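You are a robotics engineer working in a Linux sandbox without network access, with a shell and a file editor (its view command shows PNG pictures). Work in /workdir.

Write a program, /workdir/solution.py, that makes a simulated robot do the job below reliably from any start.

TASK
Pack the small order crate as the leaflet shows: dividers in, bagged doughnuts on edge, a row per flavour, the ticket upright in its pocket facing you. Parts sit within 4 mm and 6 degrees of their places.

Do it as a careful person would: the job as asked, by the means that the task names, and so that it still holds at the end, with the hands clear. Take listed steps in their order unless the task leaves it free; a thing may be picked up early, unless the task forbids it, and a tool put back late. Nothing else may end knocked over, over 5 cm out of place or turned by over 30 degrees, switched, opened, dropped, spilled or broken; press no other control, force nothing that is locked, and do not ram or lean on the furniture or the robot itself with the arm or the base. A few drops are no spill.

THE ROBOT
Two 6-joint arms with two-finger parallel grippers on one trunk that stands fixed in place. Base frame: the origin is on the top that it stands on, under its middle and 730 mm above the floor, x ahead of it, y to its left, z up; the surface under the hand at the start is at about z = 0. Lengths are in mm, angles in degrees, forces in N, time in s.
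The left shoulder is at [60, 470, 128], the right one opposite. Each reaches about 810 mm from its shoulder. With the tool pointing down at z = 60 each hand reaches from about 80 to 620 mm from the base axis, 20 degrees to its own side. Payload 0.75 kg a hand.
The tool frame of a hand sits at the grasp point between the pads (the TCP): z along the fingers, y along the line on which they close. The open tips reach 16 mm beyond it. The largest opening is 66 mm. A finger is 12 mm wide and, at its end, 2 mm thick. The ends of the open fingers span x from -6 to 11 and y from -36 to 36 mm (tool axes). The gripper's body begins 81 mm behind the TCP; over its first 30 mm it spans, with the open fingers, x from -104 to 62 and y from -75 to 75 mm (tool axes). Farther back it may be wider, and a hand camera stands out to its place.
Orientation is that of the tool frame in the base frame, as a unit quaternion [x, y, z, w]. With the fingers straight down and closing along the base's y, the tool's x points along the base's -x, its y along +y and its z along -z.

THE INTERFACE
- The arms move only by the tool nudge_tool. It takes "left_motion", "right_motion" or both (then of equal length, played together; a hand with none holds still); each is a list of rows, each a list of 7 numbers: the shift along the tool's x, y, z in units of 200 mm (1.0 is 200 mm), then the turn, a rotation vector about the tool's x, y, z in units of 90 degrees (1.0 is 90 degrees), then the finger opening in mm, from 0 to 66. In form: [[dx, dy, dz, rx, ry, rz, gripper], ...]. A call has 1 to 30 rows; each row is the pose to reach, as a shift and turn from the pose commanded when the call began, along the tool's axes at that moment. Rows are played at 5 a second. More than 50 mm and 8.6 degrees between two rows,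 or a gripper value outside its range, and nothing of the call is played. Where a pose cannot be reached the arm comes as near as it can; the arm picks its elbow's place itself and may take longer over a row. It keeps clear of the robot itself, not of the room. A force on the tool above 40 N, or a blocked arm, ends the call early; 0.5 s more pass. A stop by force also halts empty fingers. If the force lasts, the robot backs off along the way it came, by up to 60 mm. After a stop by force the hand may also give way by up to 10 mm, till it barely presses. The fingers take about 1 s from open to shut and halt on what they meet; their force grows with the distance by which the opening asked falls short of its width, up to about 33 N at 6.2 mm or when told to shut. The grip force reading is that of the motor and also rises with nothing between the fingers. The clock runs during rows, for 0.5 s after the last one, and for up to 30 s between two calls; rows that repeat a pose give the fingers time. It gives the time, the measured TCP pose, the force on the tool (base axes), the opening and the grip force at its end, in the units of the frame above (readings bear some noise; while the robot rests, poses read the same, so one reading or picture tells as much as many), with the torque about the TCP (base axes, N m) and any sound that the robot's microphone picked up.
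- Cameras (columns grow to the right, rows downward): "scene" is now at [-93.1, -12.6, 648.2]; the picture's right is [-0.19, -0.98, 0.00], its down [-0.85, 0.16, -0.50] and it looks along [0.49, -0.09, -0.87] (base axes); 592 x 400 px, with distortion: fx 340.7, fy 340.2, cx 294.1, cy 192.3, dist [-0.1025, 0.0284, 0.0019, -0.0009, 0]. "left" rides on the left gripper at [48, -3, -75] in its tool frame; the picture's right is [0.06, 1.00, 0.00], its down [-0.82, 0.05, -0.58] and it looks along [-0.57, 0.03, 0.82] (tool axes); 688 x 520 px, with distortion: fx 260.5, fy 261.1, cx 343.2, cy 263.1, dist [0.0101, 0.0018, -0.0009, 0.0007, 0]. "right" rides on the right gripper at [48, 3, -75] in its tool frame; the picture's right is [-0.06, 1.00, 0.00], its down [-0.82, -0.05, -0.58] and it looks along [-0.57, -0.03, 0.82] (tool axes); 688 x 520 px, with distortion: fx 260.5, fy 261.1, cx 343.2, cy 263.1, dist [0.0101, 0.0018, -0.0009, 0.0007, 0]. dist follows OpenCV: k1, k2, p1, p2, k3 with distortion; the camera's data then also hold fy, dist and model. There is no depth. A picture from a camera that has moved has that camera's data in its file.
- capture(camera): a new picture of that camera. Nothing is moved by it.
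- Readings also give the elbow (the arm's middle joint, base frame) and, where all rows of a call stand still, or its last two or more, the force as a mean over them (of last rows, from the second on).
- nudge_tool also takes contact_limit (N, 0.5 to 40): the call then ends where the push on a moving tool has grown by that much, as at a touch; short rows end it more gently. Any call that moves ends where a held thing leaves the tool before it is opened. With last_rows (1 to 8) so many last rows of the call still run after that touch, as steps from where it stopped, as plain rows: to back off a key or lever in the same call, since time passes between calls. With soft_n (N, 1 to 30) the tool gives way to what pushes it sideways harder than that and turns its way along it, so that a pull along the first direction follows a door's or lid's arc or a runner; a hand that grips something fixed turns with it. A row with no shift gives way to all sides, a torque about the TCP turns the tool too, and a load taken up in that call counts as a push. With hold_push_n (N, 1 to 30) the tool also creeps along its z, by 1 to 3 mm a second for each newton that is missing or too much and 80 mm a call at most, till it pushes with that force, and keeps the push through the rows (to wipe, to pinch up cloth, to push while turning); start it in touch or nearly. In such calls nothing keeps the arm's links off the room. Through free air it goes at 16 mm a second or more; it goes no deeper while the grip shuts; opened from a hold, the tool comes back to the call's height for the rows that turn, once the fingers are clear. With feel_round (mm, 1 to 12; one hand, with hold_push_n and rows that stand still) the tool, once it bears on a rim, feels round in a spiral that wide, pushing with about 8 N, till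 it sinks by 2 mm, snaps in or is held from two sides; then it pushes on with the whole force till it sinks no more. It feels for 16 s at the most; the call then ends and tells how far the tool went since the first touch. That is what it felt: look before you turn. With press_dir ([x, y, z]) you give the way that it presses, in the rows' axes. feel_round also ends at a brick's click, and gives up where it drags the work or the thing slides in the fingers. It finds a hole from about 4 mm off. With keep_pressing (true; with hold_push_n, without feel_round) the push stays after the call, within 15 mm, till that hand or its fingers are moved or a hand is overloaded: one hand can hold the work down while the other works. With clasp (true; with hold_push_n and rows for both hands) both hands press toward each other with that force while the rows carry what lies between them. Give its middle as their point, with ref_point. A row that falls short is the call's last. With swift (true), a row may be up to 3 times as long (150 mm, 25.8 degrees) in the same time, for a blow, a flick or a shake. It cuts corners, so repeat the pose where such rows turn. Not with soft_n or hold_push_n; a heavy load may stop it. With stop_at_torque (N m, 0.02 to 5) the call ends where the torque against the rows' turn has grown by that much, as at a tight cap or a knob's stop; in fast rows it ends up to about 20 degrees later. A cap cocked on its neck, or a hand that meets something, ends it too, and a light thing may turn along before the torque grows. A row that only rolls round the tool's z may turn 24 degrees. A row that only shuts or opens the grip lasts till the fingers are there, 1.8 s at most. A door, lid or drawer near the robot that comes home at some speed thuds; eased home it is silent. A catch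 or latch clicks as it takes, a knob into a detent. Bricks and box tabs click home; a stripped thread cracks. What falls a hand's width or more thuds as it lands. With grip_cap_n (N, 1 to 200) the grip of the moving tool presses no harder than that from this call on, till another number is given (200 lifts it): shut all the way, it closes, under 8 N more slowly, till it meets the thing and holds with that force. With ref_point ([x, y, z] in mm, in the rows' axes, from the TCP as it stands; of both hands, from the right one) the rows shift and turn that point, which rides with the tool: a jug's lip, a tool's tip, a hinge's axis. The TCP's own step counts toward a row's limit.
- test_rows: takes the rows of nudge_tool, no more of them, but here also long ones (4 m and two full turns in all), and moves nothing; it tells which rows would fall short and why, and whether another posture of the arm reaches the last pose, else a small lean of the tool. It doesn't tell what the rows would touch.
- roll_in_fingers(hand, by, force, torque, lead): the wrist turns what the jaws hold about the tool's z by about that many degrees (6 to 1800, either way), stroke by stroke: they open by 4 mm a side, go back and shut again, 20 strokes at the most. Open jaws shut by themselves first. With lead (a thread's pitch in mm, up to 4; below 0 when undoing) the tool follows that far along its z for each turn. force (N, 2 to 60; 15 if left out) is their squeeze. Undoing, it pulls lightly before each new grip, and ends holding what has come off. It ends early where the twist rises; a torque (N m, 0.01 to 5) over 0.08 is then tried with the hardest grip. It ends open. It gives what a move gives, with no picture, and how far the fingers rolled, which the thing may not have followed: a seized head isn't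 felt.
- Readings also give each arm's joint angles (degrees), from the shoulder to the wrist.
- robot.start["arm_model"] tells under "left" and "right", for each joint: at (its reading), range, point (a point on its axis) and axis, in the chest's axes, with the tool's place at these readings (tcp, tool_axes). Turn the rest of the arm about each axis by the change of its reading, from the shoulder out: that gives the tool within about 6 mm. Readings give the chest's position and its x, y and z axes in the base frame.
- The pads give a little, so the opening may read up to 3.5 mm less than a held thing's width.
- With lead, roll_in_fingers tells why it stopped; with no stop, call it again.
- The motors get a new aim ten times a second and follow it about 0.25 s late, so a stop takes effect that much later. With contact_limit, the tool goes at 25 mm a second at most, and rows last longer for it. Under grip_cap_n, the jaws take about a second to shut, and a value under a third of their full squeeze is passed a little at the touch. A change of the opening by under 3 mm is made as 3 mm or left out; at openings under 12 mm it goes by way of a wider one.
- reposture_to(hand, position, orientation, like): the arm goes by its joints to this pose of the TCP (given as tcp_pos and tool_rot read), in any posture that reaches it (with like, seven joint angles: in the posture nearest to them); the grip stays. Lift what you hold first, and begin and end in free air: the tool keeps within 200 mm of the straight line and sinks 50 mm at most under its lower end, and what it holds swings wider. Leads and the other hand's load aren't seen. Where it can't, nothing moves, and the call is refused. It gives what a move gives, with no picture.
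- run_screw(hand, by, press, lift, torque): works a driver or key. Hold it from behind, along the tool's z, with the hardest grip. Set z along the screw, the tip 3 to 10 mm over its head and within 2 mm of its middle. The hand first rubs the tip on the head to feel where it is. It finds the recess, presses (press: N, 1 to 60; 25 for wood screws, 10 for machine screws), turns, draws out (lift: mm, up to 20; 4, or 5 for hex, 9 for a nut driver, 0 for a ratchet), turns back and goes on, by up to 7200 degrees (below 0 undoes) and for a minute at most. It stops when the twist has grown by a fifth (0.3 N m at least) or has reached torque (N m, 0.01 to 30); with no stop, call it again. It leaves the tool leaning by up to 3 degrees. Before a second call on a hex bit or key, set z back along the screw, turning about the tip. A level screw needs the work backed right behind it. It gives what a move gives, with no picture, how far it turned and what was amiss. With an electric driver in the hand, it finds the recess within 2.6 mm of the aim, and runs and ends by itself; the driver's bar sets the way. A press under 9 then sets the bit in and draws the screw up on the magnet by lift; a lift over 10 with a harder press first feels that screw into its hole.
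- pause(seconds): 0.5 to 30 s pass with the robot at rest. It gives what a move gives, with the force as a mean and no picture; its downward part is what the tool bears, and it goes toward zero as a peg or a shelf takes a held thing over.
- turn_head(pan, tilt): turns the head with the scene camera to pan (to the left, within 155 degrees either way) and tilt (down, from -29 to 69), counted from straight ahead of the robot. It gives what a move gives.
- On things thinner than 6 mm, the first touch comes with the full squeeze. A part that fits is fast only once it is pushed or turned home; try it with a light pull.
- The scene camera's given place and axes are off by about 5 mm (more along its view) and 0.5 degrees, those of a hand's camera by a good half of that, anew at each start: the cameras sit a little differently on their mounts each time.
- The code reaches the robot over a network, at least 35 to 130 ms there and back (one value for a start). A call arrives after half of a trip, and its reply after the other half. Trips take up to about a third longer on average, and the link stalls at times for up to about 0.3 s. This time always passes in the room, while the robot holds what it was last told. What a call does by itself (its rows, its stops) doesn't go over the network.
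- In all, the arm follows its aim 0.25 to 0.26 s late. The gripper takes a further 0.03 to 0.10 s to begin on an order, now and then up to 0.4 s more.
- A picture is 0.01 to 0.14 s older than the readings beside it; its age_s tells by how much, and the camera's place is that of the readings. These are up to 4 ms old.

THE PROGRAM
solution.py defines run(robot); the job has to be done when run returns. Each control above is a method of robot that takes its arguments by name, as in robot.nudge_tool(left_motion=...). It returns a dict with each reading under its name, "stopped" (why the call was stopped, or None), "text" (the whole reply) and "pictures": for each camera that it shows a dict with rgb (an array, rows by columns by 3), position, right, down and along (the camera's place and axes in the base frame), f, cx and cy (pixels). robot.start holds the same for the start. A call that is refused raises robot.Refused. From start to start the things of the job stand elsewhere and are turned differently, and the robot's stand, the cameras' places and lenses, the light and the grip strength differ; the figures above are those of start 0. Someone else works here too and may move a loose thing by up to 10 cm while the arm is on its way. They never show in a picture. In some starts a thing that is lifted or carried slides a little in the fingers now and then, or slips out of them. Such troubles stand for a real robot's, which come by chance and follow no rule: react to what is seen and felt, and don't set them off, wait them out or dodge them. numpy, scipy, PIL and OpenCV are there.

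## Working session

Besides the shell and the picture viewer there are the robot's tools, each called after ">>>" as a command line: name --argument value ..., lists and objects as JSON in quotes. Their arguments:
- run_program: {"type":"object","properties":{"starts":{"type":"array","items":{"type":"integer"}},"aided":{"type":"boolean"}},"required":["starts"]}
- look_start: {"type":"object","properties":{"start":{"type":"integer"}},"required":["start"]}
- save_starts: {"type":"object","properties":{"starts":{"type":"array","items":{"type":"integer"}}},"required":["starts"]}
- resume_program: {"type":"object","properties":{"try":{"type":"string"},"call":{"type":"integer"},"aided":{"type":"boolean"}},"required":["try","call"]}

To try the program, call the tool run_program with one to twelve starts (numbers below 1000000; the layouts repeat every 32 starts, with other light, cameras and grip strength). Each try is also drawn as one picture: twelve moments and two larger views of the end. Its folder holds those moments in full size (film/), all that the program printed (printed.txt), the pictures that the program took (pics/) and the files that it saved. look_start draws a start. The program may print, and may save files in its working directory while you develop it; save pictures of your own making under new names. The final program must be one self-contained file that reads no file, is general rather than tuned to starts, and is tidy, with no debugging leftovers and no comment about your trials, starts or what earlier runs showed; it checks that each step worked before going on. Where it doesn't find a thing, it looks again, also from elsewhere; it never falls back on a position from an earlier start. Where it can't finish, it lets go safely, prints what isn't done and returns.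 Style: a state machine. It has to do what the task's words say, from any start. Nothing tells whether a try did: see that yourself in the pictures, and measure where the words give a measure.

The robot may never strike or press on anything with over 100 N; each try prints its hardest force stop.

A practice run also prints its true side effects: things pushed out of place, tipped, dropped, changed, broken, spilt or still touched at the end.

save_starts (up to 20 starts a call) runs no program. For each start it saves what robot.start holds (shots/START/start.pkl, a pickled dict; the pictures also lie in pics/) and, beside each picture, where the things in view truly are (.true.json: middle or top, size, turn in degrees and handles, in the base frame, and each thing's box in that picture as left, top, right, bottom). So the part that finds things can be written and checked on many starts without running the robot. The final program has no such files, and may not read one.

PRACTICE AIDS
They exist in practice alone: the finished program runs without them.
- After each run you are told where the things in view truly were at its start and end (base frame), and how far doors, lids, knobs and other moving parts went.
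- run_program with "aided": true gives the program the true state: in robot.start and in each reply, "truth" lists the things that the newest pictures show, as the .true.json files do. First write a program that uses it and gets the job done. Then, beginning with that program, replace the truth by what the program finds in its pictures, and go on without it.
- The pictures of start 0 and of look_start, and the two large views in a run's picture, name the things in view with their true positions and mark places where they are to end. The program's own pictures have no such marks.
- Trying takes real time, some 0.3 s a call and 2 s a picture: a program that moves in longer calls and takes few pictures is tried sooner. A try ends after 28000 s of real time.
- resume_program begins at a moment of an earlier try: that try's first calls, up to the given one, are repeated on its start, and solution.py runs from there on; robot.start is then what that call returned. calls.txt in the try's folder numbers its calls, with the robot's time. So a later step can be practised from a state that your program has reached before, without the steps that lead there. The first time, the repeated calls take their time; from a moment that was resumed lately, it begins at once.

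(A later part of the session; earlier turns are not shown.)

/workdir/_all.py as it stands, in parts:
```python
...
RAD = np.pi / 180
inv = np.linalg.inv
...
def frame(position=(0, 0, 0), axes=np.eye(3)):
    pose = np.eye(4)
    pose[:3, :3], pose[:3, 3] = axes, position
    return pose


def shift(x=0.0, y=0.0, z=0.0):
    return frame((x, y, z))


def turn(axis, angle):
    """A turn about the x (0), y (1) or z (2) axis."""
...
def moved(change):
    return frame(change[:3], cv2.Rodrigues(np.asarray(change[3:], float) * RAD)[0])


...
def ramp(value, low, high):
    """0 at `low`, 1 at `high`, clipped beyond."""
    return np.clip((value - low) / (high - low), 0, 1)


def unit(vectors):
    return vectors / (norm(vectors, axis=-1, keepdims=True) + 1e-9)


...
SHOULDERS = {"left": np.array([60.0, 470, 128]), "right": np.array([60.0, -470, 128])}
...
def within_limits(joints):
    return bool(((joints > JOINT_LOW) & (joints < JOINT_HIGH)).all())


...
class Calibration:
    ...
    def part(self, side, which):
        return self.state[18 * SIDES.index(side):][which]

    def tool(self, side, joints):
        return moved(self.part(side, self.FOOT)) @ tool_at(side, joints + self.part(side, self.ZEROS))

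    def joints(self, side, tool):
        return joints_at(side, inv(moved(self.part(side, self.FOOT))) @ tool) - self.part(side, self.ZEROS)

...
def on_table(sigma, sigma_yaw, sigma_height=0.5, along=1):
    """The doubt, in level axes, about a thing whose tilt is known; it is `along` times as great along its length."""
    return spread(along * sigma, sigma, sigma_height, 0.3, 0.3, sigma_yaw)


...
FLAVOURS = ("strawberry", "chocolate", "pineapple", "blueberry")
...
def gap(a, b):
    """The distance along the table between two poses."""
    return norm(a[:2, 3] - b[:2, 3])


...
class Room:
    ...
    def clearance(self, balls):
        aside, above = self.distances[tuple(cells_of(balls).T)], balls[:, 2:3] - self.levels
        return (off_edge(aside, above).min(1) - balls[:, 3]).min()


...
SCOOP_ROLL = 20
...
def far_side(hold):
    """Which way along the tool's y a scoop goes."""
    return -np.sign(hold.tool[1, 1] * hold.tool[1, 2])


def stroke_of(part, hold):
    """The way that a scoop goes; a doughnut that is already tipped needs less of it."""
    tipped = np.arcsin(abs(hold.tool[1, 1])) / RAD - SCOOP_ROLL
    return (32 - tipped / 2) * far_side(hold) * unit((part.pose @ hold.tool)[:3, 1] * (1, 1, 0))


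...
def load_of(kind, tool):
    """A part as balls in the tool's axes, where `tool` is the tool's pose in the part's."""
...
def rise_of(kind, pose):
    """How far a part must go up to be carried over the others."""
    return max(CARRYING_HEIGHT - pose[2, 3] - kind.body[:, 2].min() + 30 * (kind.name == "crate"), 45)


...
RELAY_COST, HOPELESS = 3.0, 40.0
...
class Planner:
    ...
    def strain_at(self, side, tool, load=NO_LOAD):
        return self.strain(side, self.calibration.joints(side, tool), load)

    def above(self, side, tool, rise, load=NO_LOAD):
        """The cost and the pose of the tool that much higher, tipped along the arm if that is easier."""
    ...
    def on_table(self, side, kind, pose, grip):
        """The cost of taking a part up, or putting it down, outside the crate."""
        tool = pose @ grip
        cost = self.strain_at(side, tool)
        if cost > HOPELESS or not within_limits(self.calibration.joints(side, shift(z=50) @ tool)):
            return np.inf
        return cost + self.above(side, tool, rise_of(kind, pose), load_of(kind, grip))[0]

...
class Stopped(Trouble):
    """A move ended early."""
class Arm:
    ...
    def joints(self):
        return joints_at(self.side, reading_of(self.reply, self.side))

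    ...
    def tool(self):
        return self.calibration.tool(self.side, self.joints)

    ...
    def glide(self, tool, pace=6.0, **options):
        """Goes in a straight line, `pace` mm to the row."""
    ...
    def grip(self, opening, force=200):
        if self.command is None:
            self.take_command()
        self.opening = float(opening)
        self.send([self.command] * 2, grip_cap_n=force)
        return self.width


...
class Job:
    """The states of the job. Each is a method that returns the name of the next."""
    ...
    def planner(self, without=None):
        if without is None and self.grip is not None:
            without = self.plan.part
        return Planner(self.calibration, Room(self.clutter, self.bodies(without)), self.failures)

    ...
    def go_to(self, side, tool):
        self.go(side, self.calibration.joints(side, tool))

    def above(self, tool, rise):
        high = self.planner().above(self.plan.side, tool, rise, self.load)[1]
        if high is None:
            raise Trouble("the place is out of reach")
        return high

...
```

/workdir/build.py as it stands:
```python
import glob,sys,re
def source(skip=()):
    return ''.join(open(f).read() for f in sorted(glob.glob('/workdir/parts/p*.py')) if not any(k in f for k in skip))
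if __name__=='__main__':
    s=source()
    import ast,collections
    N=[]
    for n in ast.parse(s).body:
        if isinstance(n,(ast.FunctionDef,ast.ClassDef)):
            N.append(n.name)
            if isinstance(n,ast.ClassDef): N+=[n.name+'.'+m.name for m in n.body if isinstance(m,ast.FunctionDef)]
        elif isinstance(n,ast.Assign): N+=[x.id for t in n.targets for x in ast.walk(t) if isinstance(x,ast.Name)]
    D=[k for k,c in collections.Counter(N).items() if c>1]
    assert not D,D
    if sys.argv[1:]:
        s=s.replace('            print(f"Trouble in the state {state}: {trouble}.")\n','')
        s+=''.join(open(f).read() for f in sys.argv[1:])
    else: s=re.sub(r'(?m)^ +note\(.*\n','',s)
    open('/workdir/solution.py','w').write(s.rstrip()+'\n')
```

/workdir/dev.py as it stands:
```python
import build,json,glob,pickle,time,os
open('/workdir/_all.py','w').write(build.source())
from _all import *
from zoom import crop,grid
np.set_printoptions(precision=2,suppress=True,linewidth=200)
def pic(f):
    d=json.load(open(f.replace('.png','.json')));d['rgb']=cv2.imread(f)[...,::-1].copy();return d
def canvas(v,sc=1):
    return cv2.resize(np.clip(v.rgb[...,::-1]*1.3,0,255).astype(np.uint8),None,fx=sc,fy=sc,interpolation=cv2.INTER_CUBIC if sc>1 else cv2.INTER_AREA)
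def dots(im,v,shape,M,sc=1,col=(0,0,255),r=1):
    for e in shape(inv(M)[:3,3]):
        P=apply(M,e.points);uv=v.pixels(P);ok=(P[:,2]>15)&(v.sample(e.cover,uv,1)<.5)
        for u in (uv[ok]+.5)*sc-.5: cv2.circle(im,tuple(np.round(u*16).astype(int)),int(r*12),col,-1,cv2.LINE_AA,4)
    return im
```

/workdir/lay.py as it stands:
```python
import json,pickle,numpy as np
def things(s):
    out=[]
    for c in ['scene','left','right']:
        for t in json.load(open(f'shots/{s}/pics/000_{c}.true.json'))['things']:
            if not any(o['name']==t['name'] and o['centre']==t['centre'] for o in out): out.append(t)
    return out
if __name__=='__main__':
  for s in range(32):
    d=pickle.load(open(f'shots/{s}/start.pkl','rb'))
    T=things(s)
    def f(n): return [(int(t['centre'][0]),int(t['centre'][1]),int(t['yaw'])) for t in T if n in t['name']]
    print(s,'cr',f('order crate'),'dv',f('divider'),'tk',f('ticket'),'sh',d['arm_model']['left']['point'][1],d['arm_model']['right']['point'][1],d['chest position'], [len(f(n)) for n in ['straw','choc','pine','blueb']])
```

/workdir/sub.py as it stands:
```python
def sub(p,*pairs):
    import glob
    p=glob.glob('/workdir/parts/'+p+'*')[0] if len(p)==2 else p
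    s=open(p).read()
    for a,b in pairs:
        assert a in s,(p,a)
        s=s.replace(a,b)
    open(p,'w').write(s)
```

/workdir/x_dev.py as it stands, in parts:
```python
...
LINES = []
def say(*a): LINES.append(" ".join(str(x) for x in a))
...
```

```bash
cd /workdir && export OMP_NUM_THREADS=1 OPENBLAS_NUM_THREADS=1 && python t_plan.py > /tmp/plan_old.txt; python - <<'E'
from sub import sub
sub('p6',
('''        cost = self.strain_at(side, tool)
        if cost > HOPELESS or not within_limits(self.calibration.joints(side, shift(z=50) @ tool)):
            return np.inf
        return cost + self.above(side, tool, rise_of(kind, pose), load_of(kind, grip))[0]
''','''        cost = 0
        for height in (0, 50):
            cost = max(cost, self.strain_at(side, shift(z=height) @ tool))
            if cost > HOPELESS:
                return np.inf
        return cost + self.above(side, tool, rise_of(kind, pose), load_of(kind, grip))[0]
'''),
('''        """A plan with no goal yet."""
''','''        """A plan with no goal yet. A scoop needs room ahead, and close to the arm's foot it does not press well."""
'''),
('''            roll = np.arcsin(far_side(hold) * tool[2, 1]) / RAD
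            ahead = part.pose[:3, 3] + 38 * unit(stroke_of(part, hold)) + 25 * Z
            cost += ((roll - SCOOP_ROLL) / 9) ** 2 + 3 * ramp(self.room.clearance(np.r_[ahead, 28][None]), 0, -25)
''','''            roll, stroke = np.arcsin(far_side(hold) * tool[2, 1]) / RAD, stroke_of(part, hold)
            ahead = part.pose[:3, 3] + 38 * unit(stroke) + 25 * Z
            cost += ((roll - SCOOP_ROLL) / 9) ** 2 + 3 * ramp(self.room.clearance(np.r_[ahead, 28][None]), 0, -25)
            cost += 8 * ramp(gap(part.pose, frame(SHOULDERS[side])), 230, 160)
            cost += self.on_table(side, part.kind, frame(stroke) @ part.pose, hold.tool) / 2 if cost < HOPELESS else 0
'''),
('''self.strain_at(first.side, goal @ first.hold.tool) + onward''','''self.on_table(first.side, part.kind, goal, first.hold.tool) + onward'''))
E
python t_plan.py > /tmp/plan_new.txt; grep -c . /tmp/plan_new.txt; for f in old new; do echo $f; grep -o "([0-9]*)" /tmp/plan_$f.txt | sort | uniq -c | tr '\n' ' '; grep -o ">" /tmp/plan_$f.txt | wc -l; grep -c NONE /tmp/plan_$f.txt; done; grep "@" /tmp/plan_new.txt | cut -c1-200; python t_near.py 0 60
```

```text
32
old
      1 (10)       1 (14)       1 (4)       1 (5)       1 (7)       1 (9) 16
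0
new
      1 (10)       1 (14)       1 (3)       1 (4)       2 (5)       1 (7)       1 (9) 16
0
13 | r0 r0 | l0 r0 l-12 | r0 r0 l-24(10)@467,111 | r0 r0 l0> r10 | l40 3s
20* | r0 r0 | l0 l0 r0 | r0 l10 l10 | r0 r20 l30 | l20(14)@174,348 1s
23* | r0 r0 | r0 r0 r-24(5)@504,-53 | r0 r0 r20 | r0 r0 r20t> r0 | r45 3s
26 | r0 r0 | l0 r0 l10 | l20 l20 r20 | r0 r30 l0> r0 | l35(7)@211,354 2s
28 | r0 r0 | r0 r0 r-12 | r0 l0> r20 l0> r20 | r0 r0 r0t>(9)@102,-335 r0 | r30 4s
6 l a-31 r148 yaw67 up | l grasp 1.0 steep 30 by 488 0s
7 r a98 r180 yaw41 flat | r drag 8.3 steep 20 by 60 | r scoop 3.8 steep 20 by 20 4s
13 r a93 r182 yaw47 flat | r drag 8.6 steep 20 by 60 | r scoop 4.6 steep 20 by 100 3s
14 l a-33 r162 yaw-25 up | l grasp 0.0 steep 0 by 401 0s
15 r a88 r162 yaw8 flat | r drag 8.7 steep 20 by 80 | r scoop 3.8 steep 20 by 39 6s
19 r a101 r159 yaw11 flat | r drag 9.2 steep 20 by 80 | r scoop 5.0 steep 20 by 179 3s
20 r a45 r137 yaw-86 up | r drag 19.8 steep 20 by 40 | r grasp 0.1 steep 10 by 264 2s
24 l a-39 r157 yaw-89 up | l grasp 2.9 steep 30 by 382 0s
25 r a-10 r156 yaw66 flat | r drag 10.7 steep 0 by 60 | r scoop 9.2 steep 20 by 492 1s
28 r a96 r165 yaw6 up | r grasp 0.0 steep 0 by 318 0s
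31 r a-2 r176 yaw85 flat | r scoop 11.3 steep 20 by 315 1s
33 r a58 r186 yaw46 flat | r drag 9.7 steep 35 by 60 | r scoop 4.9 steep 20 by 133 4s
35 l a-45 r187 yaw-10 flat | l drag 7.2 steep 0 by 60 | l scoop 7.0 steep 20 by 290 3s
36 l a-38 r170 yaw73 up | l grasp 0.7 steep 0 by 245 1s
38 l a-20 r163 yaw-66 up | l grasp 0.5 steep 20 by 500 0s
40 r a73 r173 yaw11 up | r grasp 0.5 steep 12 by 301 0s
44 r a21 r149 yaw-6 up | r grasp 0.5 steep 12 by 407 0s
45 r a53 r180 yaw-34 flat | r drag 8.3 steep 20 by 60 | r scoop 4.6 steep 20 by 108 2s
46 r a-1 r144 yaw-68 up | r grasp 2.3 steep 31 by 386 0s
47 l a-80 r167 yaw19 flat | l drag 7.6 steep 0 by 80 | l scoop 3.8 steep 20 by 23 3s
48 l a-61 r154 yaw-55 up | l grasp 0.2 steep 12 by 419 0s
49 l a-61 r164 yaw-68 flat | l drag 7.9 steep 0 by 100 | l scoop 4.0 steep 20 by 111 2s
50 r a90 r156 yaw-5 up | r grasp 0.0 steep 0 by 222 0s
51 l a-27 r158 yaw40 flat | l drag 8.2 steep 0 by 120 | l scoop 4.6 steep 20 by 145 3s
53 r a76 r161 yaw-12 flat | r drag 10.0 steep 35 by 80 | r scoop 4.3 steep 20 by 119 2s
54 l a-52 r135 yaw-76 up | l drag 19.5 steep 0 by 40 | l grasp 0.3 steep 20 by 431 3s
56 l a8 r174 yaw-50 up | l grasp 0.0 steep 0 by 504 0s
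```

```bash
cd /workdir && export OMP_NUM_THREADS=1 OPENBLAS_NUM_THREADS=1 && cat > x_foot.py <<'E'
# ---- fault injection: a doughnut is dropped next to the arm's foot; the ticket is first seated aslant
RND = np.random.default_rng(int(time.time()))
_align, _follow_grip = Job.align, Job.follow_grip
def align(job):
    part, arm = job.plan.part, job.arm
    n = sum("DROPPED" in l for l in LINES)
    if part.kind.name in FLAVOURS and n < 3 and not getattr(job, "just", 0) and RND.random() < 0.6:
        pl = job.planner()
        for _ in range(300):
            a = RND.uniform(0, 90) * (1 if arm.side == "right" else -1)
            pose = frame(SHOULDERS[arm.side] * (1, 1, 0)) @ turn(2, a) @ shift(RND.uniform(150, 200), 0, 75) @ turn(2, RND.uniform(0, 360)) @ turn(0, RND.choice((-35, 35, 0)))
            tool = pose @ job.grip
            if pl.strain_at(arm.side, tool, job.load) < 1 and pl.strain_at(arm.side, shift(z=60) @ tool, job.load) < 1 and pl.room.clearance(np.r_[pose[:2, 3], 50, 30][None]) > 0:
                job.go_to(arm.side, shift(z=60) @ tool); arm.glide(tool, 8); arm.grip(66); arm.glide(shift(z=60) @ tool, 10); arm.grip(0)
                say("DROPPED at", pose[:3, 3]); job.just = 1
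                raise Stopped("dropped on purpose")
    if part.kind.name == "ticket" and not getattr(job, "tilted", 0):
        job.tilted = 1; job.grip = inv(moved([-1, 0, -5.6, 0, RND.uniform(10, 22), 0])) @ job.grip; say("KNOCKED ticket")
    return _align(job)
def follow_grip(job, view, *a):
    return 0.8 if getattr(job, "tilted", 0) == 1 else _follow_grip(job, view, *a)
Job.align, Job.follow_grip = align, follow_grip
_check = Job.check
def check(job):
    job.just = 0
    if getattr(job, "tilted", 0): job.tilted = 2
    return _check(job)
Job.check = check
E
python build.py x_dev.py x_foot.py && python -c "import solution"
```

```text
(no output)
```

>>> run_program --starts '[113,114,7,22]' --aided true

```text
start 113: the program ran to its end; ended at 2775 s after 1075 calls; force stops 0; side effects: none; picture: runs/045_start113/film.png
truly, at the start (base frame, mm): small order crate middle [209.0, -47.0, 37.0], turned 176.0 degrees; sealed strawberry doughnut middle [216.0, 145.0, 40.0], turned -92.0 degrees; sealed strawberry doughnut middle [402.0, 416.0, 36.0], turned -53.0 degrees; sealed strawberry doughnut middle [402.0, 42.0, 36.0], turned -176.0 degrees; sealed chocolate doughnut middle [49.0, 328.0, 36.0], turned -31.0 degrees; sealed chocolate doughnut middle [356.0, 335.0, 36.0], turned 3.0 degrees; sealed chocolate doughnut middle [396.0, -115.0, 36.0], turned -147.0 degrees; sealed pineapple doughnut middle [97.0, 230.0, 36.0], turned 135.0 degrees; sealed pineapple doughnut middle [75.0, -200.0, 36.0], turned -170.0 degrees; sealed pineapple doughnut middle [80.0, -327.0, 36.0], turned -146.0 degrees; crate divider middle [309.0, -416.0, 46.0], turned -65.0 degrees; crate divider middle [326.0, -452.0, 46.0], turned -65.0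 degrees; order ticket middle [251.0, 363.0, 39.0], turned -88.0 degrees; sealed blueberry doughnut middle [273.0, 142.0, 40.0], turned -92.0 degrees; divider holder middle [317.0, -434.0, 13.0], turned -65.0 degrees; ribbed steel tray middle [275.0, 184.0, 8.0], turned -92.0 degrees
truly, at the end (base frame, mm): small order crate middle [243.0, -38.0, 37.0], turned -90.0 degrees; sealed strawberry doughnut middle [183.0, 45.0, 40.0], turned -90.0 degrees; sealed strawberry doughnut middle [239.0, 45.0, 40.0], turned 90.0 degrees; sealed strawberry doughnut middle [296.0, 47.0, 40.0], turned 90.0 degrees; sealed chocolate doughnut middle [296.0, -37.0, 40.0], turned 90.0 degrees; sealed chocolate doughnut middle [183.0, -40.0, 40.0], turned 90.0 degrees; sealed chocolate doughnut middle [239.0, -37.0, 40.0], turned 90.0 degrees; sealed pineapple doughnut middle [181.0, -119.0, 40.0], turned -90.0 degrees; sealed pineapple doughnut middle [297.0, -121.0, 40.0], turned 90.0 degrees; sealed pineapple doughnut middle [239.0, -120.0, 40.0], turned 90.0 degrees; crate divider middle [240.0, -79.0, 42.0], turned -90.0 degrees; crate divider middle [240.0, 4.0, 42.0], turned -90.0 degrees; order ticket middle [338.0, -35.0, 90.0], turned -90.0 degrees; ticket holder middle [271.0, 354.0, 12.0], turned -99.0 degrees; plunger knob middle [266.0, 550.0, 15.0], turned -90.0 degrees; return spring middle [328.0, 550.0, 15.0], turned -90.0 degrees
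[131] TROUBLE align: dropped on purpose
[195] TROUBLE align: the left arm was stopped (stopped: stopped in row 8 (left hand): the held thing left the tool
[305] TROUBLE align: dropped on purpose
[353] TROUBLE scoop: the left arm was stopped (stopped: stopped in row 6 (left hand): the held thing left the tool
[450] TROUBLE align: dropped on purpose
[516] TROUBLE grasp: the left arm was stopped (left hand out of reach, approached as far as the arm can: row 5 (ro
[689] TROUBLE grasp: the ticket does not sit in the fingers as it should
[733] TROUBLE choose: no arm can make the next move
[741] TROUBLE choose: no ticket is in sight
[747] TROUBLE choose: no ticket is in sight
[791] TROUBLE choose: no arm can make the next move
[837] TROUBLE choose: no arm can make the next move
[883] TROUBLE choose: no arm can make the next move
[933] TROUBLE approach: the ticket is not where it was
[979] TROUBLE choose: no arm can make the next move
[1025] TROUBLE choose: no arm can make the next move
[1075] TROUBLE approach: the ticket is not where it was
^^^^^^^^^^^^^^^^
SystemError: dev limit

1.0/0 1.0/0 0.9/0 0.9/0 2.2/0 2.2/0 1.3/0 1.3/0 2.6/0 1.3/0 0.9/0 11.4/22
cpu 1088

start 114: the program ran to its end; ended at 1891 s after 690 calls; force stops 0; side effects: none; picture: runs/045_start114/film.png
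truly, at the start (base frame, mm): small order crate middle [239.0, -183.0, 37.0], turned 170.0 degrees; sealed strawberry doughnut middle [187.0, 107.0, 36.0], turned -80.0 degrees; sealed strawberry doughnut middle [456.0, -154.0, 36.0], turned 80.0 degrees; sealed strawberry doughnut middle [381.0, -661.0, 36.0], turned -16.0 degrees; sealed chocolate doughnut middle [429.0, 204.0, 36.0], turned 12.0 degrees; sealed chocolate doughnut middle [113.0, -17.0, 36.0], turned 167.0 degrees; sealed chocolate doughnut middle [472.0, -316.0, 36.0], turned 116.0 degrees; sealed pineapple doughnut middle [466.0, 23.0, 36.0], turned -178.0 degrees; sealed pineapple doughnut middle [148.0, -346.0, 36.0], turned -78.0 degrees; sealed pineapple doughnut middle [328.0, -459.0, 40.0], turned -90.0 degrees; crate divider middle [261.0, -544.0, 46.0], turned -95.0 degrees; crate divider middle [257.0, -584.0, 46.0], turned -95.0 degrees; order ticket middle [193.0, 220.0, 39.0], turned -85.0 degrees; sealed blueberry doughnut middle [385.0, -459.0, 40.0], turned -90.0 degrees; pump barrel middle [448.0, 480.0, 38.0], turned -90.0 degrees; piston middle [448.0, 400.0, 62.0], turned -90.0 degrees
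truly, at the end (base frame, mm): small order crate middle [287.0, -190.0, 37.0], turned -90.0 degrees; sealed strawberry doughnut middle [223.0, -108.0, 40.0], turned -90.0 degrees; sealed strawberry doughnut middle [340.0, -109.0, 40.0], turned -90.0 degrees; sealed strawberry doughnut middle [202.0, -473.0, 25.0], turned -83.0 degrees; sealed chocolate doughnut middle [429.0, 204.0, 36.0], turned 12.0 degrees; sealed chocolate doughnut middle [113.0, -17.0, 36.0], turned 167.0 degrees; sealed chocolate doughnut middle [472.0, -316.0, 36.0], turned 116.0 degrees; sealed pineapple doughnut middle [466.0, 23.0, 36.0], turned -178.0 degrees; sealed pineapple doughnut middle [148.0, -346.0, 36.0], turned -78.0 degrees; sealed pineapple doughnut middle [329.0, -459.0, 40.0], turned -90.0 degrees; crate divider middle [283.0, -149.0, 42.0], turned 90.0 degrees; crate divider middle [283.0, -232.0, 42.0], turned 90.0 degrees; order ticket middle [193.0, 220.0, 39.0], turned -85.0 degrees; pump barrel middle [448.0, 480.0, 38.0], turned -90.0 degrees; piston middle [448.0, 400.0, 62.0], turned -90.0 degrees; barrel cap middle [363.0, 480.0, 8.0], turned -90.0 degrees
[127] TROUBLE align: dropped on purpose
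[143] TROUBLE examine: the right arm was stopped (right hand out of reach, approached as far as the arm can: row 8
[253] TROUBLE align: dropped on purpose
[314] TROUBLE choose: no strawberry is in sight
[348] TROUBLE scoop: the right arm was stopped (stopped: stopped in row 4 (right hand): the held thing left the to
[368] TROUBLE choose: no arm can make the next move
[414] TROUBLE choose: no arm can make the next move
[460] TROUBLE choose: no arm can make the next move
[506] TROUBLE choose: no arm can make the next move
[552] TROUBLE choose: no arm can make the next move
[598] TROUBLE choose: no arm can make the next move
[644] TROUBLE choose: no arm can make the next move
[690] TROUBLE choose: no arm can make the next move
^^^^^^^^^^^^^^^^
SystemError: dev limit

1.0/0 1.0/0 3.7/0 56.5/0 2.2/0 206.9/77 226.8/26 182.2/26 107.2/12 153.9/12 186.4/0 453.3/5
cpu 826

start 7: the program ran to its end; ended at 2566 s after 1033 calls; force stops 0; side effects: none; picture: runs/045_start7/film.png
truly, at the start (base frame, mm): small order crate middle [348.0, -79.0, 37.0], turned -87.0 degrees; sealed strawberry doughnut middle [151.0, 63.0, 36.0], turned -122.0 degrees; sealed strawberry doughnut middle [128.0, 243.0, 36.0], turned -99.0 degrees; sealed strawberry doughnut middle [288.0, -576.0, 36.0], turned -27.0 degrees; sealed chocolate doughnut middle [271.0, 219.0, 40.0], turned -90.0 degrees; sealed chocolate doughnut middle [386.0, 337.0, 36.0], turned 157.0 degrees; sealed chocolate doughnut middle [175.0, -90.0, 36.0], turned 143.0 degrees; sealed pineapple doughnut middle [518.0, 202.0, 36.0], turned 77.0 degrees; sealed pineapple doughnut middle [177.0, -193.0, 36.0], turned 33.0 degrees; sealed pineapple doughnut middle [240.0, -372.0, 36.0], turned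 -98.0 degrees; crate divider middle [307.0, -457.0, 46.0], turned -86.0 degrees; crate divider middle [309.0, -497.0, 46.0], turned -86.0 degrees; order ticket middle [280.0, 348.0, 39.0], turned -94.0 degrees; piston middle [448.0, 500.0, 62.0], turned -90.0 degrees; return spring middle [378.0, 500.0, 15.0], turned -90.0 degrees; pump barrel middle [448.0, 580.0, 38.0], turned -90.0 degrees
truly, at the end (base frame, mm): small order crate middle [355.0, -84.0, 37.0], turned -89.0 degrees; sealed strawberry doughnut middle [292.0, 0.0, 40.0], turned 91.0 degrees; sealed strawberry doughnut middle [350.0, -1.0, 40.0], turned -89.0 degrees; sealed strawberry doughnut middle [410.0, 1.0, 40.0], turned 91.0 degrees; sealed chocolate doughnut middle [294.0, -84.0, 40.0], turned -90.0 degrees; sealed chocolate doughnut middle [410.0, -83.0, 40.0], turned 91.0 degrees; sealed chocolate doughnut middle [353.0, -85.0, 40.0], turned -90.0 degrees; sealed pineapple doughnut middle [354.0, -165.0, 40.0], turned -89.0 degrees; sealed pineapple doughnut middle [411.0, -165.0, 40.0], turned -90.0 degrees; sealed pineapple doughnut middle [298.0, -169.0, 40.0], turned 90.0 degrees; crate divider middle [353.0, -125.0, 42.0], turned -89.0 degrees; crate divider middle [352.0, -42.0, 42.0], turned -89.0 degrees; order ticket middle [331.0, 348.0, 1.0], turned -95.0 degrees; ticket holder middle [280.0, 348.0, 12.0], turned -95.0 degrees; plunger knob middle [324.0, 503.0, 15.0], turned -90.0 degrees; nozzle nut middle [255.0, 516.0, 8.0], turned -84.0 degrees
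[96] TROUBLE align: dropped on purpose
[249] TROUBLE align: dropped on purpose
[346] TROUBLE grasp: the chocolate is not where it was
[409] TROUBLE align: dropped on purpose
[671] TROUBLE approach: the ticket is not where it was
[679] TROUBLE choose: no ticket is in sight
[685] TROUBLE choose: no ticket is in sight
[733] TROUBLE approach: the ticket is not where it was
[783] TROUBLE approach: the ticket is not where it was
[833] TROUBLE approach: the ticket is not where it was
[883] TROUBLE approach: the ticket is not where it was
[933] TROUBLE approach: the ticket is not where it was
[983] TROUBLE approach: the ticket is not where it was
[1033] TROUBLE approach: the ticket is not where it was
^^^^^^^^^^^^^^^^
SystemError: dev limit

1.5/0 1.2/0 2.4/0 0.7/0 3.2/0 1.4/1 1.9/1 1.7/0 2.4/1 2.4/0 1.7/1 453.3/90
cpu 851

start 22: the program ran to its end; ended at 3572 s after 1331 calls; force stops 0; side effects: oc chocolate on the floor; picture: runs/045_start22/film.png
truly, at the start (base frame, mm): small order crate middle [354.0, -58.0, 37.0], turned -85.0 degrees; sealed strawberry doughnut middle [144.0, 107.0, 36.0], turned 106.0 degrees; sealed strawberry doughnut middle [198.0, 263.0, 36.0], turned 17.0 degrees; sealed strawberry doughnut middle [300.0, -264.0, 40.0], turned -93.0 degrees; sealed chocolate doughnut middle [154.0, -61.0, 36.0], turned 33.0 degrees; sealed chocolate doughnut middle [462.0, 172.0, 36.0], turned 92.0 degrees; sealed chocolate doughnut middle [252.0, -501.0, 36.0], turned 153.0 degrees; sealed pineapple doughnut middle [258.0, 399.0, 36.0], turned -104.0 degrees; sealed pineapple doughnut middle [467.0, -261.0, 36.0], turned -96.0 degrees; sealed pineapple doughnut middle [296.0, -347.0, 40.0], turned -93.0 degrees; crate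 divider middle [403.0, -437.0, 46.0], turned -86.0 degrees; crate divider middle [405.0, -477.0, 46.0], turned -86.0 degrees; order ticket middle [405.0, 347.0, 39.0], turned -114.0 degrees; sealed blueberry doughnut middle [328.0, 135.0, 40.0], turned -90.0 degrees; sealed blueberry doughnut middle [353.0, -350.0, 40.0], turned -93.0 degrees; ribbed steel tray middle [328.0, 177.0, 8.0], turned -90.0 degrees
truly, at the end (base frame, mm): small order crate middle [353.0, -58.0, 37.0], turned -85.0 degrees; sealed strawberry doughnut middle [345.0, 24.0, 40.0], turned 95.0 degrees; sealed strawberry doughnut middle [399.0, 30.0, 40.0], turned -86.0 degrees; sealed strawberry doughnut middle [287.0, 20.0, 40.0], turned 95.0 degrees; sealed chocolate doughnut middle [-681.0, 154.0, -709.0], turned 82.0 degrees; sealed chocolate doughnut middle [293.0, -64.0, 40.0], turned 95.0 degrees; sealed chocolate doughnut middle [350.0, -58.0, 40.0], turned -85.0 degrees; sealed pineapple doughnut middle [290.0, 405.0, 36.0], turned -86.0 degrees; sealed pineapple doughnut middle [467.0, -261.0, 36.0], turned -96.0 degrees; sealed pineapple doughnut middle [296.0, -347.0, 40.0], turned -93.0 degrees; crate divider middle [353.0, -99.0, 42.0], turned -85.0 degrees; crate divider middle [347.0, -17.0, 42.0], turned -85.0 degrees; order ticket middle [405.0, 347.0, 39.0], turned -114.0 degrees; piston middle [448.0, 500.0, 62.0], turned -90.0 degrees; pump barrel middle [448.0, 580.0, 38.0], turned -90.0 degrees; return spring middle [378.0, 500.0, 15.0], turned -90.0 degrees
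[129] TROUBLE align: dropped on purpose
[166] TROUBLE grasp: the left arm was stopped (stopped: stopped in row 8 (left hand): the held thing left the tool
[284] TROUBLE grasp: the strawberry is not where it was
[386] TROUBLE align: dropped on purpose
[450] TROUBLE align: dropped on purpose
[525] TROUBLE set_down: the chocolate has left the fingers
[582] TROUBLE scoop: the right arm was stopped (stopped: stopped in row 4 (right hand): the held thing left the to
[585] TROUBLE recover: the right arm was stopped (stopped: stopped in row 4 (right hand): the held thing left the 
[730] TROUBLE examine: the right arm was stopped (right hand out of reach, approached as far as the arm can: row 2
[872] TROUBLE choose: no chocolate is in sight
[883] TROUBLE examine: the right arm was stopped (right hand out of reach, approached as far as the arm can: row 2
[924] TROUBLE choose: no chocolate is in sight
[973] TROUBLE examine: the right arm was stopped (right hand out of reach, approached as far as the arm can: row 1
[1023] TROUBLE examine: the right arm was stopped (right hand out of reach, approached as far as the arm can: row 2
[1103] TROUBLE choose: no chocolate is in sight
[1152] TROUBLE examine: the right arm was stopped (right hand out of reach, approached as far as the arm can: row 1
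[1202] TROUBLE examine: the right arm was stopped (right hand out of reach, approached as far as the arm can: row 2
[1282] TROUBLE choose: no chocolate is in sight
[1331] TROUBLE examine: the right arm was stopped (right hand out of reach, approached as far as the arm can: row 1
^^^^^^^^^^^^^^^^
SystemError: dev limit

1.3/0 1.0/0 1.8/0 2.8/0 1.0/1 1.0/0 0.9/0 56.5/0 201.1/8 163.0/11 136.0/11 401.0/29
cpu 1165
```

```bash
cd /workdir && export OMP_NUM_THREADS=1 OPENBLAS_NUM_THREADS=1 && f() { grep -v "^      \|  reply\| crate \(left\|right\|scene\)\|fingers" runs/$1/notes.txt | awk -v a=$2 -v b=$3 -F'[][]' '($2>=a && $2<=b)' | cut -c1-${4:-200}; }; echo == 113; f 045_start113 645 735 170 | grep -v "check the .* doughnut\|divider"; echo == 7; f 045_start7 640 680 170; echo == 114; f 045_start114 253 368 210
```

```text
== 113
[645] plan pineapple [ 492.1 -337.8] right lean 0 True grasp rest 1 cost 0.0 the middle pineapple doughnut true-err [ 0.6  3.5  0.  -2.1] tilt 0
[648] part 0.51 score 0.46 [-1.  -3.4  0.   0.   0.  -0.1] true-err [-0.6  0.2  0.  -2.1] tilt 0
[651] part 0.53 score 0.49 [0.2 0.8 0.  0.  0.  0.9] true-err [-0.4  1.   0.  -1.2] tilt 0
[656] grasp 40.9
[661] held 0.79 [-0.   0.1 -0. ] slid -0.1 [-0.1  0.3 -0. ] true-err [-0.2 -0.4  0.6 -1.2] tilt 1
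[668] hover [ 0.4 -0.7 -0.8 -0.2  0.1 -0.1]
[670] held 0.79 [-0.  0. -0.] slid -0.1 [ 0.   0.1 -0.1] true-err [-0.4 -1.   0.7 -1.1] tilt 0
[670] feet [-13.1 -13.2]
[670] entered True [-0.4 -0.5 62.5 -0.2  0.1 -0.1] w 40.9
[671] seated True [-1.  -0.3  1.1  0.1  0.3 -0.1] w 40.9
[676] plan ticket [272.  344.9] left lean 10 True grasp rest 1 cost 0.1 the ticket true-err [-1.2  1.9  0.   0.9] tilt 4
[680] part 0.39 score 0.29 [-5.4 -2.3  0.   0.   0.  -0.7] true-err [-6.5 -0.6  0.   0.2] tilt 4
[683] part 0.42 score 0.34 [-1.6  0.   0.   0.   0.  -0.2] true-err [-8.1 -0.6  0.   0. ] tilt 4
[688] grasp 0.9
[689] held 0.16 [-0. -0.  0.] slid +1.9 [-0.4 -0.1  0. ] true-err [-8.3  2.9  0.  -0.4] tilt 0
[700] map suspects [array([ 23.7, 327.7]), array([243.2, 343.3]), array([182. , 530.4]), array([282. , 738.3]), array([514.6, 123.3])] trays [array([ 280.1, -267.5]), arr
[700] plan ticket [271.6 346.9] left lean 20 True grasp rest 1 cost 0.3 the ticket true-err [-3.4  3.1  0.   1.1] tilt 0
[702] part 0.52 score 0.38 [ 3.7 -2.9  0.   0.   0.  -1.2] true-err [ 0.3  0.3  0.  -0.2] tilt 0
[705] part 0.50 score 0.38 [-0.2  0.1  0.   0.   0.  -0.1] true-err [ 0.1  0.4  0.  -0.3] tilt 0
[710] grasp 0.9
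[711] held 0.53 [ 0.  -0.1  0. ] slid +7.4 [ 0.8 -0.5 -0. ] true-err [-0.3  3.3 -0.  -0.1] tilt 0
[718] hover [ 0.1  0.1  1.2  0.1 -0.  -0.1]
[720] feet [-12.3 -12.5]
[720] entered True [-1.4  0.  12.6  0.2  0.1  0.1] w 0.9
[723] seated True [ 1.7  1.8  4.4  0.6 -1.   0.3] w 0.9
[728] check the ticket 0.63 score 0.63 [0.3 0.7 0.3] true-err [  3.3   0.3 -10.8   0. ] tilt 22
[733] misfit [ 2.3 -0.  -0.  -0.   0.  -0.1]
[733] misfit [ 1.8  0.2 -0.1  0.   0.   0. ]
[733] misfit [-0.3  0.3 -0.  -0.  -0.   1.5]
[733] misfit [-0.4 -0.  -0.   0.  -0.   2.1]
[733] misfit [-1.5 -0.2 -0.   0.  -0.  -0.1]
[733] misfit [ 2.2  0.3 -0.  -0.  -0.   0.7]
[733] misfit [-0.6  0.2 -0.   0.  -0.   1. ]
[733] misfit [-0.4  0.2 -0.   0.  -0.   0.9]
[733] misfit [-1.5 -0.7 -0.  -0.  -0.  -0.5]
[733] misfit [-0.3 -1.  -0.  -0.   0.  -1.3]
[733] misfit [ 1.2  0.6 -0.   0.   0.   0.5]
[733] misfit [ -3.2   0.4   9.7  -0.1 -21.9   0.4]
[733] check the ticket 0.47 score 0.47 [-0.6  0.7 -0.5] true-err [  3.5  -0.5 -11.   -0.1] tilt 22
[733] TROUBLE choose: no arm can make the next move
== 7
[640] hover [-0.2 -0.4 -1.1 -0.1 -0.1 -0.2]
[643] entered False [ 2.7  4.8 28.1  0.5 -2.   0.7] w 0.9
[643] seated False [ 2.7  4.8 28.1  0.5 -2.   0.7] w 0.9
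[650] hover [-0.  -0.5  1.  -0.1 -0.2 -0.3]
[653] entered False [ 2.4 -0.  24.4  0.2 -1.6  0.6] w 0.9
[653] seated False [ 2.4 -0.  24.4  0.2 -1.6  0.6] w 0.9
[658] carried true-err [ 5.4  1.5 -1.5 -0.7] tilt 8
[669] plan ticket [284.7 344.1] left lean 55 True grasp rest 1 cost 2.5 the ticket true-err [  7.9 -45.8  38.    1.8] tilt 90
[671] part 0.22 score 0.11 [-5.7 -3.9  0.   0.   0.  -1.1] true-err [  2.3 -49.9  38.    0.7] tilt 90
[671] TROUBLE approach: the ticket is not where it was
[679] map suspects [array([264.5, 337.5]), array([149.3, 332. ]), array([241.7, 494.4]), array([334.1, 689.5]), array([334.3, 759.7])] trays [array([331.3, 176.7]), array
[679] TROUBLE choose: no ticket is in sight
== 114
[253] TROUBLE align: dropped on purpose
[262] map suspects [array([ 211.2, -495.7]), array([ 280.3, -528.3]), array([ 245.6, -584.4]), array([ 240.8, -451.1]), array([ 580.4, -326.5])] trays [array([338.4,  40.4])] 
[269] examine strawberry [ 211.2 -495.7] score 0.65 share 0.72 (array([ 203.1, -495.9,   37.5]), array([12.3, 95.8, 26. ]), 'TRUE [ 209. -493.   39.] tilt 73 yaw -64.0')
[269] plan strawberry [ 203.1 -495.9] right lean 0 False drag rest 1 cost 8.8 [ 273.1 -374.6] true-err [-0.  -6.6 -1.5  3.4] tilt 73
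[271] part 0.56 score 0.49 [-0.  -0.2  0.7 -0.2 -1.3 -0.4] true-err [ 0.1 -7.3 -1.5  3.1] tilt 74
[286] examine strawberry [ 273.1 -374.6] score 0.12 share 0.18 (array([ 192. , -471. ,   47.4]), array([ 74.9,  65.4, -10.5]), 'TRUE [ 207. -488.   33.] tilt 92 yaw -69.0')
[286] plan strawberry [186.8 107.1] left lean 20 True grasp rest 1 cost 0.3 the near strawberry doughnut true-err [ 0.2  0.2  0.  -1.1] tilt 0
[290] part 0.47 score 0.41 [-0.4  0.6  0.   0.   0.  -0.4] true-err [-0.2  0.9  0.  -1.5] tilt 0
[293] part 0.47 score 0.38 [-0.2  0.2  0.   0.   0.  -0.2] true-err [-0.4  1.1  0.  -1.7] tilt 0
[298] grasp 40.6
[303] held 0.83 [-0.1 -0.   0.1] slid +0.2 [-0.2 -0.   0.3] true-err [-0.6  0.2 -0.6 -0.7] tilt 1
[306] hover [-0.6  0.5 -1.3  0.3 -0.2  0.1]
[308] held 0.83 [-0.1 -0.   0.1] slid +0.4 [-0.3 -0.   0.4] true-err [-0.3 -0.1 -0.5 -0.8] tilt 1
[308] feet [-13.7 -13.5]
[308] entered True [-0.4  0.3 62.2  0.3 -0.2  0.2] w 40.6
[309] seated True [-0.5  2.   0.3  0.4  0.2  0.1] w 40.6
[314] check the near strawberry doughnut 0.33 score 0.28 [ 1.  -1.7  0.3] true-err [-1.2  3.5 -0.9  0. ] tilt 0
[314] TROUBLE choose: no strawberry is in sight
[325] map suspects [array([ 215.2, -492.3]), array([ 273.1, -374.6]), array([ 250.3, -554.9]), array([ 580.5, -326.3]), array([ 584.7, -220.4])] trays [array([337.9,  40.6])] 
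[332] examine strawberry [ 215.2 -492.3] score 0.56 share 0.65 (array([ 200.7, -488.8,   30.9]), array([34. , 93.6, -9.7]), 'TRUE [ 207. -487.   32.] tilt 95 yaw -71.0')
[332] plan strawberry [ 200.7 -488.8] right lean -90 False scoop rest 0 cost 29.5 [ 520. -460.] true-err [-0.3 -6.5 -1.1 15. ] tilt 95
[335] part 0.42 score 0.35 [-3.2  1.5  3.1  0.3  0.9 -0.1] true-err [ 2.7 -8.8  3.9 15. ] tilt 101
[338] part 0.25 score 0.20 [ 0.  -0.   0.  -0.1 -0.2  0. ] true-err [ 2.7 -8.8  3.9 14.8] tilt 101
[341] stroke [-0.4 18.2 17.4 -0.1 -0.1 -0.2]
[343] scoop 60.2
[346] scoop 48.6
[348] TROUBLE scoop: the right arm was stopped (stopped: stopped in row 4 (right hand): the held thing left the tool; the commanded pose is now the measured one)
[360] map suspects [array([ 194.6, -466. ]), array([ 228.8, -515.7]), array([ 246.4, -582.8]), array([ 580.8, -326.5]), array([ 584.8, -220.1])] trays [array([337.5,  40.4])] 
[368] examine strawberry [ 194.6 -466. ] score 0.57 share 0.66 (array([ 194.5, -475.3,   23.4]), array([ 12.7,  94.7, -29.4]), 'TRUE [ 202. -473.   25.] tilt 103 yaw -83.0')
[368] plan strawberry [ 194.5 -475.3] right lean -180 False scoop rest -1 cost 41.6 [  70. -190.] true-err [ 1.4 -7.7 -1.6  5. ] tilt 103
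[368] TROUBLE choose: no arm can make the next move
```

```bash
cd /workdir && f() { grep -v "^      \|  reply\| crate \(left\|right\|scene\)\|fingers" runs/$1/notes.txt | awk -v a=$2 -v b=$3 -F'[][]' '($2>=a && $2<=b)' | cut -c1-${4:-200}; }; f 045_start22 450 735 190 | grep -v "map sus\| part "
```

```text
[450] TROUBLE align: dropped on purpose
[466] examine chocolate [ 144.  -324.7] score 0.50 share 0.61 (array([ 150.7, -333.7,   23.2]), array([-16.1,  98.5,   6.3]), 'TRUE [ 148. -333.   21.] tilt 90 yaw 41.0')
[466] plan chocolate [ 150.7 -333.7] right lean 0 False drag rest 1 cost 7.8 [ 150.7 -253.7] true-err [  1.6  -2.3   2.2 -15. ] tilt 90
[483] examine chocolate [ 150.7 -253.7] score 0.55 share 0.65 (array([ 148.6, -264.1,   23.5]), array([-11.4,  99.3,   4. ]), 'TRUE [ 147. -262.   21.] tilt 90 yaw 43.0')
[483] plan chocolate [ 148.6 -264.1] right lean 0 False scoop rest 1 cost 4.4 [ 100. -190.] true-err [-0.2 -2.7  2.5 -4.4] tilt 90
[492] stroke [-2.8 27.3 22.6 -0.3 -0.3  0.2]
[494] scoop 64.7
[497] scoop 8.6
[507] examine chocolate [ 147.  -265.2] score 0.52 share 0.61 (array([ 117.1, -239. ,   22.9]), array([-9.2, 99.6, -0.7]), 'TRUE [ 115. -237.   21.] tilt 90 yaw 47.0')
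[507] plan chocolate [ 117.1 -239. ] right lean 0 False scoop rest 1 cost 3.4 [ 100. -220.] true-err [-0.  -2.9  1.9 -2.6] tilt 90
[515] stroke [-1.8 15.8 19.1 -0.3  0.1  0.3]
[517] scoop 57.7
[520] scoop 46.4
[542] examine chocolate [  97.3 -219.1] score 0.56 share 0.66 (array([ 104.7, -225.5,   22.1]), array([-5.2, 99.9, -0.3]), 'TRUE [ 101. -224.   21.] tilt 90 yaw 58.0')
[542] plan chocolate [ 104.7 -225.5] right lean 0 False scoop rest 1 cost 3.4 [ 100. -220.] true-err [ 0.7 -4.   1.1 -3.7] tilt 90
[550] stroke [-3.3 25.9 20.7 -0.4 -0.9  0.2]
[552] scoop 58.9
[555] scoop 48.8
[566] examine chocolate [ 102.4 -226.3] score 0.53 share 0.65 (array([  77.6, -211.2,   22.6]), array([-15.1,  98.8,   2.1]), 'TRUE [  74. -210.   21.] tilt 90 yaw 67.0')
[566] plan chocolate [  77.6 -211.2] right lean 0 False scoop rest 1 cost 3.4 [ 100. -190.] true-err [ 0.3 -3.8  1.6 -7.8] tilt 90
[574] stroke [-3.2 17.5 19.3 -0.2 -0.7  0.4]
[576] scoop 57.7
[579] scoop 47.6
[582] TROUBLE scoop: the right arm was stopped (stopped: stopped in row 4 (right hand): the held thing left the tool; the commanded pose is now the measured one)
[585] TROUBLE recover: the right arm was stopped (stopped: stopped in row 4 (right hand): the held thing left the tool; the commanded pose is now the measured one)
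[642] examine chocolate [  55.9 -205.2] score 0.50 share 0.62 (array([  61.5, -210.2,   22.4]), array([-16.9,  98.3,   7.1]), 'TRUE [  59. -209.   21.] tilt 90 yaw 70.0')
[642] plan chocolate [  61.5 -210.2] right lean 0 False scoop rest 1 cost 3.7 [ 100. -190.] true-err [ -0.2  -2.8   1.4 -18. ] tilt 90
[650] stroke [-5.8 29.  18.8 -0.5 -0.7  0.2]
[652] scoop 65.5
[655] scoop 18.3
[665] examine chocolate [  60.4 -210.9] score 0.57 share 0.67 (array([  27.9, -196.6,   23.2]), array([-15.9,  98.7,   3.5]), 'TRUE [  25. -195.   21.] tilt 90 yaw 74.0')
[665] plan chocolate [  27.9 -196.6] right lean 0 False scoop rest 1 cost 3.7 [  70. -190.] true-err [ -0.7  -3.2   2.2 -14.7] tilt 90
[673] stroke [-5.6 28.6 20.9 -0.7 -0.7  0.1]
[675] scoop 65.5
[678] scoop 30.8
[688] examine chocolate [  26.7 -197.3] score 0.57 share 0.68 (array([  -9. , -182.1,   23. ]), array([-18.3,  98.3,   2.2]), 'TRUE [ -12. -181.   21.] tilt 90 yaw 72.0')
[688] plan chocolate [  -9.  -182.1] right lean 0 False scoop rest 1 cost 3.8 [  70. -190.] true-err [ -0.2  -3.2   2.  -15.8] tilt 90
[696] stroke [-7.4 28.8 20.9 -0.3 -0.8 -0.1]
[698] scoop 64.7
[701] scoop 22.2
[711] examine chocolate [ -10.4 -182.7] score 0.58 share 0.71 (array([ -43.9, -166.6,   22.8]), array([-19.6,  98. ,   3.2]), 'TRUE [ -48. -165.   21.] tilt 90 yaw 74.0')
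[711] plan chocolate [ -43.9 -166.6] right lean 0 False scoop rest 1 cost 4.0 [  70. -160.] true-err [ -0.5  -4.4   1.8 -17.3] tilt 90
[719] stroke [-5.8 19.9 18.5 -0.4 -0.7 -0. ]
[721] scoop 0.0
[723] scoop 0.0
[730] TROUBLE examine: the right arm was stopped (right hand out of reach, approached as far as the arm can: row 21 (row 21: the arm would meet the robot's body; short by 6.0 mm and 1.0 degr
```

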